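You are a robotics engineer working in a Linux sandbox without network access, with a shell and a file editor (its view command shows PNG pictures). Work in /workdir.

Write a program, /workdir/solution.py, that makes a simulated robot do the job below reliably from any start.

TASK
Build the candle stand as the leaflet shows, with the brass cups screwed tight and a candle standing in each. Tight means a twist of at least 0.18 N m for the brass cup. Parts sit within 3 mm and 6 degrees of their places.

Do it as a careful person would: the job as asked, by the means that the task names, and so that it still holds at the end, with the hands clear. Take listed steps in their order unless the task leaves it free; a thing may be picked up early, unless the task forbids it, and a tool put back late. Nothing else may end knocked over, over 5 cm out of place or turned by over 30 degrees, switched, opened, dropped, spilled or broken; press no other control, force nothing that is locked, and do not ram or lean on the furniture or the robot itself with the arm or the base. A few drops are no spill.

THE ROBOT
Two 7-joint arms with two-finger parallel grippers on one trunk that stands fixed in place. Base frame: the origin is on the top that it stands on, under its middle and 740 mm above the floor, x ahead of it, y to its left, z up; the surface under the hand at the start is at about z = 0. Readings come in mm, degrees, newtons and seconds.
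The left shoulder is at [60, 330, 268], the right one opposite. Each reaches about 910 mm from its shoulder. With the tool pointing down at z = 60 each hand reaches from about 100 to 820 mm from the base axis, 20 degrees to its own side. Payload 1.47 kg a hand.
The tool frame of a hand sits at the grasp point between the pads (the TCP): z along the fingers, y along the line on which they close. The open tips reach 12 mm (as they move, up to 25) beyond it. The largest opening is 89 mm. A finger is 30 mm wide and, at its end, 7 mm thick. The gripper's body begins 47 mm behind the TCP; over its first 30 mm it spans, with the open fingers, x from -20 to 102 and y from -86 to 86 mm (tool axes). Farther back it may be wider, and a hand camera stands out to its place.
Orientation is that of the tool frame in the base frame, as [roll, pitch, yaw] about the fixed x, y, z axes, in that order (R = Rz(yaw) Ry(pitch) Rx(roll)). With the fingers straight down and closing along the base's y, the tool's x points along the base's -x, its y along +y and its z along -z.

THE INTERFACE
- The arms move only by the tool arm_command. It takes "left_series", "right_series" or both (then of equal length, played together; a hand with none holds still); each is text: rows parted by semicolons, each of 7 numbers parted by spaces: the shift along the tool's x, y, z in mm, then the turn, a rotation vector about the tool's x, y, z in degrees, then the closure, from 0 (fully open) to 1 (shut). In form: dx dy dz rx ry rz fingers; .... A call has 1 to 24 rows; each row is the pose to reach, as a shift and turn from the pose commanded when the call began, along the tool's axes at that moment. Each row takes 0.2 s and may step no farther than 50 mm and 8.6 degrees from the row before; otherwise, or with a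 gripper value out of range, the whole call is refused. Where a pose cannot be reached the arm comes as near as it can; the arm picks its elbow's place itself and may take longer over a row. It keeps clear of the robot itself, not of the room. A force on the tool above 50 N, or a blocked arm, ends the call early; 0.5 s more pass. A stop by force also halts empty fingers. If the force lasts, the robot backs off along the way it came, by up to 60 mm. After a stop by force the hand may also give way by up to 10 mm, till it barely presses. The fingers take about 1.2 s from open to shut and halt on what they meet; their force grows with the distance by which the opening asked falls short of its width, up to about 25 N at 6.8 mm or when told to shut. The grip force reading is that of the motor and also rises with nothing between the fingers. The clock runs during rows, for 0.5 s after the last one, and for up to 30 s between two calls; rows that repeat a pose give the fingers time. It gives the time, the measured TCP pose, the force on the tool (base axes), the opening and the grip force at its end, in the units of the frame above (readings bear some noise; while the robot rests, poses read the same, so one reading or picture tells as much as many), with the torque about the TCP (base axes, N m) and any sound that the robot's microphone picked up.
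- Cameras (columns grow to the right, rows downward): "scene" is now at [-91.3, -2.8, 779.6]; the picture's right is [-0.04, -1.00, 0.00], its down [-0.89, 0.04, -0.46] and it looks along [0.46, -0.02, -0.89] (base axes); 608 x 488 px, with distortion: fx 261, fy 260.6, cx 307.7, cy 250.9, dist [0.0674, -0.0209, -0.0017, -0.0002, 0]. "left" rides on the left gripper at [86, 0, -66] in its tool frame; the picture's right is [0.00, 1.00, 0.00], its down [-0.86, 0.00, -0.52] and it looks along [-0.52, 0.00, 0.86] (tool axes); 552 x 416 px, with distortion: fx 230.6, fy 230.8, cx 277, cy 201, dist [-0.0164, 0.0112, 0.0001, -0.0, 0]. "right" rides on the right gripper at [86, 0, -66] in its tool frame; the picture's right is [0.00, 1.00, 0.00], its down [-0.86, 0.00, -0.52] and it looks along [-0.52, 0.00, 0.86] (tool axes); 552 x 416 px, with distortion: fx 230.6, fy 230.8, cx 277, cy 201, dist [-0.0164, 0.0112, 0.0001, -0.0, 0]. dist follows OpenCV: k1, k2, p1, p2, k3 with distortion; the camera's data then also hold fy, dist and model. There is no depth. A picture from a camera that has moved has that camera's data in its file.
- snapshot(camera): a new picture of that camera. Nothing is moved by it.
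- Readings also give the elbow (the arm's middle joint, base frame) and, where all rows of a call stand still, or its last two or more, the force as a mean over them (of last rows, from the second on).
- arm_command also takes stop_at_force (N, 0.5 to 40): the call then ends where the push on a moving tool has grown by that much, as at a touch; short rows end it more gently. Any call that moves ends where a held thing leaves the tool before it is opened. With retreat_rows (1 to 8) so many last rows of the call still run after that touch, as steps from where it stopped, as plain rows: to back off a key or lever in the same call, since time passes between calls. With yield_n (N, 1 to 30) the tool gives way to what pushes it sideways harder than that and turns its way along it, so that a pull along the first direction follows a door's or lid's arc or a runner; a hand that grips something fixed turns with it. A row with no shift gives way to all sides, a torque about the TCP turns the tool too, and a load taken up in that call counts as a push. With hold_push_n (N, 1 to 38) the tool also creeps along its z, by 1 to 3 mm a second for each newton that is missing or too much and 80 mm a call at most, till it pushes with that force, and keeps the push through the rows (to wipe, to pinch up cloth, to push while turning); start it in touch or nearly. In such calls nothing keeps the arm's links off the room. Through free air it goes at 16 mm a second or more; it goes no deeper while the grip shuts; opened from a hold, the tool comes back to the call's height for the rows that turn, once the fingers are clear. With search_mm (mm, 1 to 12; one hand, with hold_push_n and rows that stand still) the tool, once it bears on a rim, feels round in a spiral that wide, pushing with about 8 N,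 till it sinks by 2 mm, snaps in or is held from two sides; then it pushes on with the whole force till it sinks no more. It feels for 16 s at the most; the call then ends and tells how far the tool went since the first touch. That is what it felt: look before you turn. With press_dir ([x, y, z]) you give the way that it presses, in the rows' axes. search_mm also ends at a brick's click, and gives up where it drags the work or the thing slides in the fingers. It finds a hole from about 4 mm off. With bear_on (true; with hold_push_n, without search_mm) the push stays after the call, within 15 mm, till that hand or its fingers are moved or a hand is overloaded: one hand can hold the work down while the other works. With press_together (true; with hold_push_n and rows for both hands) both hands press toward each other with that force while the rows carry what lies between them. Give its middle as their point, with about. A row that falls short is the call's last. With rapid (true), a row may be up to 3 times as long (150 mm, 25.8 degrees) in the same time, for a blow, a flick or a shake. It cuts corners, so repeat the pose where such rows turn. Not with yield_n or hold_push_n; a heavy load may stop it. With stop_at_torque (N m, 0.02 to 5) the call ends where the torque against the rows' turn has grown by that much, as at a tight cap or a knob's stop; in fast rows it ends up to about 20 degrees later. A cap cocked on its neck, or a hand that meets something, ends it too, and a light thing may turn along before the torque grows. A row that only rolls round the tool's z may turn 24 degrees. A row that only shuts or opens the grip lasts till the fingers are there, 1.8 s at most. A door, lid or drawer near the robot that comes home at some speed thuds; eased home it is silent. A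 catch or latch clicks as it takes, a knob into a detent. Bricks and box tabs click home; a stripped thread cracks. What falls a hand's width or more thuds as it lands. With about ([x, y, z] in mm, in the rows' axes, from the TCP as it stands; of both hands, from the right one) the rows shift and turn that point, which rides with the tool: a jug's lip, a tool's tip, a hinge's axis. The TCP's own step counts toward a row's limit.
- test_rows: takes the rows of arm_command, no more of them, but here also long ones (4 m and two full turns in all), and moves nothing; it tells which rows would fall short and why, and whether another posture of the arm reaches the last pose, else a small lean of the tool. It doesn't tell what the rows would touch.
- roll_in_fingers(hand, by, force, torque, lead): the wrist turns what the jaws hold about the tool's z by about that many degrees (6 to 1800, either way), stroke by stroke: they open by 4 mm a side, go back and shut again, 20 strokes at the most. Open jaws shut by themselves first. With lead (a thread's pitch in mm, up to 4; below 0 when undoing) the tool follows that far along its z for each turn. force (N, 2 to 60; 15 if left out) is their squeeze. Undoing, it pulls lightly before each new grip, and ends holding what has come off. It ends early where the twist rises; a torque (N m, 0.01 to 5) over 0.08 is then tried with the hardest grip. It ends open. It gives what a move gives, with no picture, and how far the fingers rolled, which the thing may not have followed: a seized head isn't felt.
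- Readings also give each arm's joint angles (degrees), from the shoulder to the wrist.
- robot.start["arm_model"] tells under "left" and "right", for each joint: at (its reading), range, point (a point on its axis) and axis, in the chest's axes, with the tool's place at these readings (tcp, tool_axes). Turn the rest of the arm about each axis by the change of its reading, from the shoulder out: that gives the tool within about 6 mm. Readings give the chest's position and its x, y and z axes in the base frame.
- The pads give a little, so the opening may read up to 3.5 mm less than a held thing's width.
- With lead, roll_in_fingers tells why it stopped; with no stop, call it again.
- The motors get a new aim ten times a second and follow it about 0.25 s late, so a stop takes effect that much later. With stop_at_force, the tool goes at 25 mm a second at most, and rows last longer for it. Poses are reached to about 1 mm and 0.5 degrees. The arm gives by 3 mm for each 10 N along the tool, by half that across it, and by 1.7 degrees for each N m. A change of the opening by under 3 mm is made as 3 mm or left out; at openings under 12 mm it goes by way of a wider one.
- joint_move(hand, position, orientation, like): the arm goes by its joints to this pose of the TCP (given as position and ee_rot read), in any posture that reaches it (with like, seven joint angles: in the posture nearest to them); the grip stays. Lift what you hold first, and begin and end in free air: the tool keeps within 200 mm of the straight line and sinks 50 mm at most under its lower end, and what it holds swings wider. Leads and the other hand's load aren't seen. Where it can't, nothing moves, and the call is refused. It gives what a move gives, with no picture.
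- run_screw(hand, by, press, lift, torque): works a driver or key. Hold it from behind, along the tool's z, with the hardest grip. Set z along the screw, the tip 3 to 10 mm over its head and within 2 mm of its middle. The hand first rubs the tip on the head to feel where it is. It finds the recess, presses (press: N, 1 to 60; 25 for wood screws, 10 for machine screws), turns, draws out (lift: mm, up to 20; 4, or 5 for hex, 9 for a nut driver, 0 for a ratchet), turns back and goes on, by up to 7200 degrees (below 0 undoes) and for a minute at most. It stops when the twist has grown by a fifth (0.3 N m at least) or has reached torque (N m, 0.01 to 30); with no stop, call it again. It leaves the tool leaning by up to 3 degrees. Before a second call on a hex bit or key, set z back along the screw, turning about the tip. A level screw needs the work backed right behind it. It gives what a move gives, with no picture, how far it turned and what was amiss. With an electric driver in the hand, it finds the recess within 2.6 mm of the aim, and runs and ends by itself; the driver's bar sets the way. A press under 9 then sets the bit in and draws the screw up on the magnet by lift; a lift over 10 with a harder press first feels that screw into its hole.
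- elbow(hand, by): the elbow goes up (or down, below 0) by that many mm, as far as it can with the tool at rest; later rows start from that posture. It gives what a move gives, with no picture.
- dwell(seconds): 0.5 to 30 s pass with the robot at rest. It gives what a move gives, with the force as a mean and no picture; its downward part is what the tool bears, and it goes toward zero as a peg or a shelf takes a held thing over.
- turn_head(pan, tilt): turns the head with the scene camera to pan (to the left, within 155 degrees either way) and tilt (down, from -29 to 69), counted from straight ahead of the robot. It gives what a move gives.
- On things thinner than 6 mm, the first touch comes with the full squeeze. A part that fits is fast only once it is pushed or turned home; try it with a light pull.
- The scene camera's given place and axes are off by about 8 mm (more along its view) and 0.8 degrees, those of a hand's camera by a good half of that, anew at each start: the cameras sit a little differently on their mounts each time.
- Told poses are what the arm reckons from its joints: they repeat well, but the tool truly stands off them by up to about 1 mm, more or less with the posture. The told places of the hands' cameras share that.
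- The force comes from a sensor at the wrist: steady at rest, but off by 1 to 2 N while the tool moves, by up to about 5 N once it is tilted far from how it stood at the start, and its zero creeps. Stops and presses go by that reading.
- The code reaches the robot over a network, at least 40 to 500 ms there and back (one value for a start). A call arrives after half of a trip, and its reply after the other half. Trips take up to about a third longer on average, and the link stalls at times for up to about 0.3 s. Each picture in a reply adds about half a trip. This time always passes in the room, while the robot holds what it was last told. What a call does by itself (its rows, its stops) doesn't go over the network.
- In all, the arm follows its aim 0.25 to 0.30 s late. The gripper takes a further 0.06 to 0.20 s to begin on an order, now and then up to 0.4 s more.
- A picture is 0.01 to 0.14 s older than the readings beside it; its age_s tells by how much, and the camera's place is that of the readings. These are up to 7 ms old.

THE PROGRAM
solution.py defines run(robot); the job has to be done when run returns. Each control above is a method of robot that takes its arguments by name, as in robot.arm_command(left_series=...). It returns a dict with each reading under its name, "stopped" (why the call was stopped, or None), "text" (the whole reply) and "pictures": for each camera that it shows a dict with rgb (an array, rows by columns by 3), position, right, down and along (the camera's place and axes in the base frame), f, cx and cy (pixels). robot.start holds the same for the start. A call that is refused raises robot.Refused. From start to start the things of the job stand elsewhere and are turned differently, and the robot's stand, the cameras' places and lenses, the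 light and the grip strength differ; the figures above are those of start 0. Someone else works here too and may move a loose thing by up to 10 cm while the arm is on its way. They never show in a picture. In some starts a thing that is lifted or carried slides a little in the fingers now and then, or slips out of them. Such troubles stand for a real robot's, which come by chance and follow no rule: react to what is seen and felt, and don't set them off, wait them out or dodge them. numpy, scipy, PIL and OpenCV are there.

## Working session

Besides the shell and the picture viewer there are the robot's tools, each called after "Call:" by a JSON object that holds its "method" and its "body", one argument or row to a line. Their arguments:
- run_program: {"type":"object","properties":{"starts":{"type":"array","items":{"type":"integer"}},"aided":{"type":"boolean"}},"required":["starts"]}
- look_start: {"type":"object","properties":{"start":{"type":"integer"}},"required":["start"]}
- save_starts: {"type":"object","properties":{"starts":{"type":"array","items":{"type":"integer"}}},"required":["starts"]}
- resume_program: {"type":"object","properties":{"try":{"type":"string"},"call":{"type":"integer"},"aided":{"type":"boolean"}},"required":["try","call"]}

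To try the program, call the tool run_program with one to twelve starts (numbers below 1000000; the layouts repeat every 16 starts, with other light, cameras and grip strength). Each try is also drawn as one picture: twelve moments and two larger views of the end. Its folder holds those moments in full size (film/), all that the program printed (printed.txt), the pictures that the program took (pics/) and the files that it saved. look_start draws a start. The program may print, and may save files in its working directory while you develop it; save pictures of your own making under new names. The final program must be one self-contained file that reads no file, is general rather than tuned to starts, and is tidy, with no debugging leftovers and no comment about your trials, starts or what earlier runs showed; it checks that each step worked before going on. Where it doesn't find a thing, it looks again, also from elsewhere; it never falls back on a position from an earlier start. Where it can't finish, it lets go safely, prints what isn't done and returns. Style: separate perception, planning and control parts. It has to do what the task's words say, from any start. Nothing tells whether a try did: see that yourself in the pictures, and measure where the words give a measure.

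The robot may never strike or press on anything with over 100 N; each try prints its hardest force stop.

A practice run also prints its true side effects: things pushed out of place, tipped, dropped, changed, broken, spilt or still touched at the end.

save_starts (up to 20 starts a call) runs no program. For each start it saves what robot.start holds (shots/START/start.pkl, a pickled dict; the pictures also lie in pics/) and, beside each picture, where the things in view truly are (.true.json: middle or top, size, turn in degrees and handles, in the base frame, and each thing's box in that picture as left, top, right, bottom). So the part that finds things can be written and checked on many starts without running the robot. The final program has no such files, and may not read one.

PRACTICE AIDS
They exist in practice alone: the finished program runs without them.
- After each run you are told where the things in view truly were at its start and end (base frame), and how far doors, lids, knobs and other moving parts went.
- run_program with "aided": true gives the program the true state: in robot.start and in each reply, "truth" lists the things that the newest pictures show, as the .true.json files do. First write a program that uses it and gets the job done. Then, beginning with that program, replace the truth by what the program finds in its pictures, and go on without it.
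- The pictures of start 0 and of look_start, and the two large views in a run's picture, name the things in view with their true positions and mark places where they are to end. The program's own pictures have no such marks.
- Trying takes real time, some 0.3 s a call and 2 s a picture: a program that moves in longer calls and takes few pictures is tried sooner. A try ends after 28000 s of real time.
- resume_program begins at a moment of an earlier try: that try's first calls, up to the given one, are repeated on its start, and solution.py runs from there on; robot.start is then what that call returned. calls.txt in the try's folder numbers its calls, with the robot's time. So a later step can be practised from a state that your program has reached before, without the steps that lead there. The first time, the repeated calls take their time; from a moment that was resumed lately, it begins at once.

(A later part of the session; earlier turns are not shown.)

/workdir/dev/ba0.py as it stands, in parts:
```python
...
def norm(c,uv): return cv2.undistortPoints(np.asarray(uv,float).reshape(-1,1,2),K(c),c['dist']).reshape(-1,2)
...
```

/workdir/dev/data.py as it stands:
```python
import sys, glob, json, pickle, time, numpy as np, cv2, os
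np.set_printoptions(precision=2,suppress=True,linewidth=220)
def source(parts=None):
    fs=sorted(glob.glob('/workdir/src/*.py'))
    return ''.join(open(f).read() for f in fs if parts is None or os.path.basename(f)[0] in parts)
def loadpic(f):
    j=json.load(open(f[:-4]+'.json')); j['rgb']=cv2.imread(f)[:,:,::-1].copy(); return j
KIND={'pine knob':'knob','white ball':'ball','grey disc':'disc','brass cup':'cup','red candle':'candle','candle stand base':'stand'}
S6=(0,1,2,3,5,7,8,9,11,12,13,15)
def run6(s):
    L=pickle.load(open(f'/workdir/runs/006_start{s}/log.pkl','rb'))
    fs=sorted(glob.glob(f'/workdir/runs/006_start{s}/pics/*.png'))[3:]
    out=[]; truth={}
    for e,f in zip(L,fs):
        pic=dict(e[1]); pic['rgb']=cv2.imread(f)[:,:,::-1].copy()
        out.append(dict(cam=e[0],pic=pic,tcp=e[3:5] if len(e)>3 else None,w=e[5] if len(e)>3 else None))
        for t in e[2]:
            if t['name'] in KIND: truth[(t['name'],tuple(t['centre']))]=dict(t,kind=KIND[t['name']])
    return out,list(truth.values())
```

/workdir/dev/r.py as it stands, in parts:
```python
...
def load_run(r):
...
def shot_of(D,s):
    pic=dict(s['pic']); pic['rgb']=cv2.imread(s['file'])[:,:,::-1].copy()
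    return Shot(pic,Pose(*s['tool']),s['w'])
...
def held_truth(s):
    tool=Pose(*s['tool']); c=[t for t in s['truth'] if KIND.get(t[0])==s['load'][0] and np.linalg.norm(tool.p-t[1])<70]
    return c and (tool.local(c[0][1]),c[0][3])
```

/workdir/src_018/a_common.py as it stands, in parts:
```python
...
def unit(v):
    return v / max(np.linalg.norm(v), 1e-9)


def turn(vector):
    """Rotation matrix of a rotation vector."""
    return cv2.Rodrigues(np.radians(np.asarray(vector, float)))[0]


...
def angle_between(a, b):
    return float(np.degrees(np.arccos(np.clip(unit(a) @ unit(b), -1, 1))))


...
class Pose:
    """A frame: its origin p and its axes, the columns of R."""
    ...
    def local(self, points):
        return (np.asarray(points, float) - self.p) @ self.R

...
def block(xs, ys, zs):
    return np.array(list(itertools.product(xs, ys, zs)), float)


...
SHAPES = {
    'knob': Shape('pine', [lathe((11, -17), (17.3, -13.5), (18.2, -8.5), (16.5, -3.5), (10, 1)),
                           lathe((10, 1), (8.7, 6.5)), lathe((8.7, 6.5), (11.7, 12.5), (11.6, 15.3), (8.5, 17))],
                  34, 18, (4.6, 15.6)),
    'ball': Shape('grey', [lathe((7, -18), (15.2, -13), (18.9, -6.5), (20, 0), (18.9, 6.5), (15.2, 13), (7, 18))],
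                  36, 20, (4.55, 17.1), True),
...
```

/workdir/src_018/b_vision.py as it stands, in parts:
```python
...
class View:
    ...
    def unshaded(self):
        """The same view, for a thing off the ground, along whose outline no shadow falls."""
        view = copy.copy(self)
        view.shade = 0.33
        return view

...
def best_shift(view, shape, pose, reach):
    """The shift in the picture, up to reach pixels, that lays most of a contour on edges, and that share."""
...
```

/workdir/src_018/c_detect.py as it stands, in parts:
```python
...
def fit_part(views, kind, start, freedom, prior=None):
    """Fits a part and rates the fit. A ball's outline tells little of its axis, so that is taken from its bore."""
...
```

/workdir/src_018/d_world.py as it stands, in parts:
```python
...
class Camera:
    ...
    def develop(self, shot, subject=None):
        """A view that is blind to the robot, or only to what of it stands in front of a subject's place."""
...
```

```bash
cd /workdir; cat > dev/eng2.py <<'EOF'
import sys,glob,re,collections
rows=collections.defaultdict(list)
for f in sorted(g for a in sys.argv[2:] for g in glob.glob('/workdir/runs/%s_start*/log.txt'%a)):
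    kind=None; c=[]; dz=0
    for l in open(f):
        w=l.split()
        if len(w)<2: continue
        if w[1]=='FETCH': kind=w[2]; c=[]; dz=0
        if w[1]=='held':
            v=[float(x) for x in re.findall(r'\[([^\]]*)\]',l)[1].split()]; dz+=v[2]
        if w[1]=='caught': c.append(w[3])
        if w[1]=='engage':
            if kind==sys.argv[1] and (c or float(w[2])<4.2): print(f.split('/')[-2],w[0],'dz %.1f'%dz,c,'->',w[2])
            elif kind==sys.argv[1]: rows[kind].append(float(w[2]))
            c=[]
import numpy as np
for k,v in rows.items(): print(k,len(v),np.percentile(v,[0,5,50,95,100]))
EOF
python3 dev/eng2.py cup 012 013 014 015 016 017 019
```

```text
012_start0 356 dz 1.4 ['1.1'] -> 6.9
012_start0 448 dz -0.1 ['-0.6', '-0.5'] -> 5.0
012_start13 418 dz 0.0 ['0.1', '2.7'] -> 5.5
012_start13 502 dz -0.1 ['0.6'] -> 5.3
012_start13 599 dz -1.8 [] -> 3.8
012_start14 375 dz 0.2 ['0.5'] -> 4.3
012_start14 450 dz 0.1 ['0.7'] -> 5.1
012_start14 535 dz -0.1 ['-0.7'] -> 3.6
012_start15 324 dz 0.2 ['0.4'] -> 5.7
012_start15 405 dz -0.2 ['-0.5', '-0.4'] -> 5.3
012_start15 490 dz 0.0 ['0.2'] -> 5.4
012_start3 431 dz 0.2 ['0.1'] -> 4.1
012_start3 513 dz 0.2 ['0.1'] -> 5.2
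012_start3 665 dz -0.2 ['0.2'] -> 4.8
012_start9 630 dz 0.0 ['0.2', '0.3'] -> 5.5
012_start9 741 dz -0.1 ['-0.6'] -> 4.1
013_start17 440 dz 0.1 ['-0.1'] -> 4.8
013_start17 545 dz 0.0 ['-0.5', '-0.5'] -> 5.3
013_start17 636 dz -0.1 ['-0.8'] -> 5.1
013_start20 379 dz 0.2 ['0.0'] -> 5.0
013_start20 463 dz -0.2 ['-1.4'] -> 4.3
013_start20 552 dz -0.2 ['-0.9'] -> 3.7
013_start20 601 dz -0.2 ['-0.4', '-0.4'] -> 5.5
013_start22 501 dz -0.2 ['-0.6', '-0.6'] -> 5.2
013_start24 431 dz -0.1 ['0.3'] -> 5.0
013_start24 547 dz 0.0 [] -> 3.7
013_start24 649 dz 0.1 ['0.2'] -> 5.5
013_start26 545 dz -0.1 ['0.4'] -> 4.9
013_start27 411 dz -0.2 ['-0.3'] -> 5.1
013_start27 486 dz -0.1 ['-0.4'] -> 5.2
013_start27 574 dz -0.4 ['-0.6'] -> 4.1
013_start28 432 dz 0.2 ['0.7'] -> 5.5
013_start28 515 dz 0.2 ['1.0'] -> 5.8
013_start28 607 dz 0.1 ['0.8'] -> 5.7
013_start41 516 dz 0.0 ['-0.1', '2.5'] -> 5.7
013_start41 606 dz 0.1 ['0.7'] -> 5.3
014_start18 450 dz 0.0 ['-0.0'] -> 5.2
014_start18 552 dz 0.2 ['0.1', '-0.1'] -> 5.8
014_start18 644 dz 0.1 ['0.2'] -> 5.4
014_start21 429 dz 0.2 ['0.1'] -> 5.1
014_start21 508 dz 0.1 ['0.1'] -> 5.8
014_start21 587 dz -0.1 ['0.9'] -> 5.3
014_start23 400 dz -0.2 ['-0.1'] -> 4.7
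014_start23 491 dz 0.0 ['-0.2', '3.0'] -> 5.1
014_start23 597 dz 1.3 ['0.5'] -> 6.3
014_start29 453 dz 0.2 ['-0.1'] -> 4.9
014_start29 544 dz -0.2 ['0.5'] -> 4.9
014_start32 349 dz 0.0 ['-0.3'] -> 5.3
014_start32 419 dz -0.1 ['-0.4'] -> 5.1
014_start32 506 dz 0.0 ['0.3'] -> 5.1
014_start33 371 dz 0.1 ['0.7'] -> 5.5
014_start33 477 dz 0.0 ['-0.1'] -> 5.5
014_start33 553 dz -0.1 ['0.2'] -> 5.1
014_start35 435 dz 1.3 ['1.1', '1.0'] -> 6.5
014_start35 530 dz -0.1 ['0.7'] -> 5.8
014_start35 628 dz -0.2 ['-0.6'] -> 4.2
014_start38 441 dz 0.7 ['0.4', '0.4'] -> 6.0
014_start38 532 dz -1.0 ['-0.8'] -> 4.7
014_start38 620 dz -0.5 ['-0.4'] -> 4.6
014_start46 402 dz 0.0 ['0.2'] -> 5.5
014_start46 545 dz -0.2 ['-0.6'] -> 5.1
014_start47 337 dz -0.2 ['-0.1'] -> 5.1
014_start47 411 dz 0.0 ['0.5'] -> 5.2
014_start47 480 dz 0.0 ['-0.2'] -> 5.2
016_start21 481 dz 0.1 ['-0.5', '-0.4'] -> 5.2
016_start21 636 dz -1.1 [] -> 4.1
016_start48 443 dz 0.1 ['0.1', '-0.2'] -> 5.5
016_start48 604 dz -0.1 ['0.2'] -> 5.2
016_start49 733 dz 1.9 ['1.7', '1.7'] -> 1.5
016_start49 746 dz 1.9 ['1.3', '1.7'] -> 1.6
016_start49 759 dz 1.9 ['1.4', '1.4'] -> 1.5
016_start49 848 dz -0.1 ['0.2'] -> 4.9
016_start49 928 dz -1.5 ['-1.7'] -> 4.0
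016_start50 618 dz -0.1 ['-0.6'] -> 4.7
016_start50 708 dz 0.0 ['0.2'] -> 4.7
016_start52 502 dz 0.0 ['1.0'] -> 5.4
016_start52 590 dz -0.1 ['0.0'] -> 4.9
016_start52 674 dz -0.2 ['0.7'] -> 5.0
016_start54 403 dz 0.2 ['0.3'] -> 5.4
016_start54 482 dz 0.0 ['0.3'] -> 5.6
016_start54 573 dz -0.8 ['0.5'] -> 4.7
016_start55 614 dz -1.3 ['-0.3'] -> 4.2
016_start55 715 dz -0.1 ['0.3'] -> 4.9
016_start56 711 dz -0.1 ['0.1', '2.4'] -> 5.9
016_start56 810 dz -0.1 ['0.5'] -> 5.5
016_start58 522 dz 0.1 ['0.0', '0.0'] -> 5.1
016_start58 609 dz 0.0 ['0.6'] -> 5.5
016_start58 684 dz 0.1 ['0.8'] -> 5.4
016_start60 666 dz 0.1 ['0.6'] -> 5.5
016_start60 826 dz 0.0 ['0.9'] -> 5.1
016_start60 994 dz 0.2 ['0.4'] -> 5.1
017_start64 537 dz 1.0 ['1.0'] -> 5.8
017_start64 631 dz 0.5 ['0.3', '0.3'] -> 5.7
017_start64 724 dz -0.1 ['-0.9'] -> 4.9
017_start65 354 dz 0.0 ['0.1'] -> 5.6
017_start65 498 dz -0.1 ['0.2'] -> 5.5
017_start66 354 dz 0.1 ['-0.2'] -> 4.7
017_start67 501 dz 0.1 ['0.2'] -> 4.8
017_start68 499 dz 0.0 ['-0.7'] -> 4.0
017_start68 582 dz -0.1 ['-0.7', '-0.7'] -> 5.0
017_start69 543 dz -0.1 ['0.4'] -> 5.1
017_start69 728 dz -0.7 ['-0.2'] -> 4.0
017_start70 361 dz 0.1 ['0.6'] -> 5.1
017_start70 457 dz 1.0 ['0.1'] -> 5.5
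017_start71 392 dz -1.2 ['-0.4'] -> 4.3
017_start71 473 dz -1.4 [] -> 3.9
017_start71 558 dz -0.1 ['-0.8'] -> 4.9
017_start72 462 dz -0.1 ['-0.7'] -> 4.9
017_start72 650 dz 0.0 ['0.0'] -> 5.3
017_start73 497 dz 1.3 ['0.2', '0.3'] -> 3.4
017_start73 511 dz 4.0 ['-0.3', '-0.4'] -> 5.0
017_start73 612 dz 0.0 ['-0.9', '-0.9'] -> 4.8
017_start73 707 dz -0.2 ['-0.2', '1.5'] -> 5.8
017_start74 376 dz 0.1 ['-0.4'] -> 5.1
017_start74 468 dz 0.0 ['0.4'] -> 4.9
017_start74 544 dz 0.0 ['-0.5'] -> 5.3
017_start75 565 dz -1.5 [] -> 4.0
017_start75 662 dz 0.0 ['-0.9', '3.4'] -> 4.5
017_start75 779 dz 1.1 ['1.8'] -> 6.0
019_start78 479 dz 0.1 ['-0.2'] -> 4.7
019_start78 594 dz -0.1 ['0.3'] -> 5.2
019_start78 696 dz 0.0 ['-0.9'] -> 4.6
019_start79 364 dz -2.3 ['3.4', '3.4'] -> 3.3
019_start79 413 dz -2.1 ['3.4', '3.4'] -> 3.2
019_start79 425 dz 0.8 ['-2.5', '-2.2'] -> 2.8
019_start79 472 dz -2.1 ['-1.8', '3.3'] -> 3.4
019_start79 515 dz -1.6 [] -> 3.6
019_start79 600 dz -1.8 ['3.1', '3.1'] -> 3.2
019_start79 650 dz -2.1 ['3.0', '3.0'] -> 3.2
019_start79 700 dz -1.7 ['3.4', '3.4'] -> 3.1
019_start79 751 dz -2.0 ['3.1', '3.2'] -> 3.3
019_start79 802 dz -2.1 ['1.9', '3.0'] -> 3.0
019_start79 849 dz -1.9 [] -> 3.6
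019_start79 922 dz -1.9 ['-1.3'] -> 3.5
019_start87 638 dz 0.0 ['-0.7'] -> 4.9
cup 27 [4.2  4.23 4.9  5.84 6.7 ]
```

```bash
cd /workdir/dev; cat > h9.py <<'EOF'
from r import *
import r as R_
runs=sorted(d.split('/')[-1] for a in sys.argv[1:] for d in glob.glob(f'/workdir/runs/{a}_start*') if os.path.exists(d+'/shots.pkl'))
src=source('abcde')
def both(view, tool, kind, expected):
    view, shape, start = view.unshaded(), SHAPES[kind], tool @ expected
    (x, y, _), still = tool.R.T, np.zeros(3)
    def fitted(guess, doubtful_way, along, across, lean):
        way = unit(doubtful_way - y * (doubtful_way @ y))
        freedom = np.array([[*way * along, *still], [*np.cross(way, y) * across, *still], [*y * 0.3, *still],
                            [*still, *y * lean], [*still, *x * (2 if kind == 'ball' else 0.5)]]).T
        return fit_part([view], kind, guess, freedom, start)
    def merit(found):
        pose, quality = found
        return quality - 0.012 * np.linalg.norm(pose.p - start.p) - 0.003 * angle_between(pose.axis, start.axis)
    best = fitted(start, Z, 0.15, 2, 3); slid=best
    if merit(best) < 0.88:
        slides = [slide for slide in block(range(-12, 13, 3), (0,), range(-12, 13, 3)) if np.linalg.norm(slide) < 13]
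        guesses = [Pose(start.p + tool.R @ slide, turn(y * lean) @ start.R)
                   for slide in slides for lean in ((0,) if kind == 'ball' else (0, -10, 10, -22, 22, -40, 40))]
        guesses.sort(key=lambda guess: -merit((guess, best_shift(view, shape, guess, 3.0)[1])))
        sight, depth = start.p - view.camera.p, 0.3 if kind == 'candle' else 3
        slid = max((fitted(guess, sight, depth, 3, 10) for guess in guesses[:6]), key=merit)
    return [(tool.local(f[0].p), angle_between(f[0].axis,start.axis), f[1], merit(f)) for f in (best,slid)]
out=[]
for run in runs:
    D=load_run(run); prev=None
    for s in D['shots']:
        first=s['load'] and (prev is None or not prev['load']); prev=s
        if not first: continue
        t=held_truth(s)
        if not t: continue
        tool=Pose(*s['tool']); kind=s['load'][0]; exp=Pose(*s['load'][1:])
        v=D['cam'][s['side']].develop(shot_of(D,s),tool.p)
        b,sl=both(v,tool,kind,exp)
        out.append((run,s['n'],kind,exp.p,t[0],b,sl,tool.R))
pickle.dump(out,open('h9_%s.pkl'%sys.argv[1],'wb'))
EOF
sed -i '1a import os' h9.py
(time python3 h9.py 013 014 012 > h9a.txt 2>&1 &  time python3 h9.py 016 017 019 > h9b.txt 2>&1; wait); tail -3 h9a.txt h9b.txt
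```

```text
real	5m43.642s
user	3m17.982s
sys	0m1.684s

real	6m28.748s
user	7m15.789s
sys	0m3.607s
tail: option used in invalid context -- 3
```

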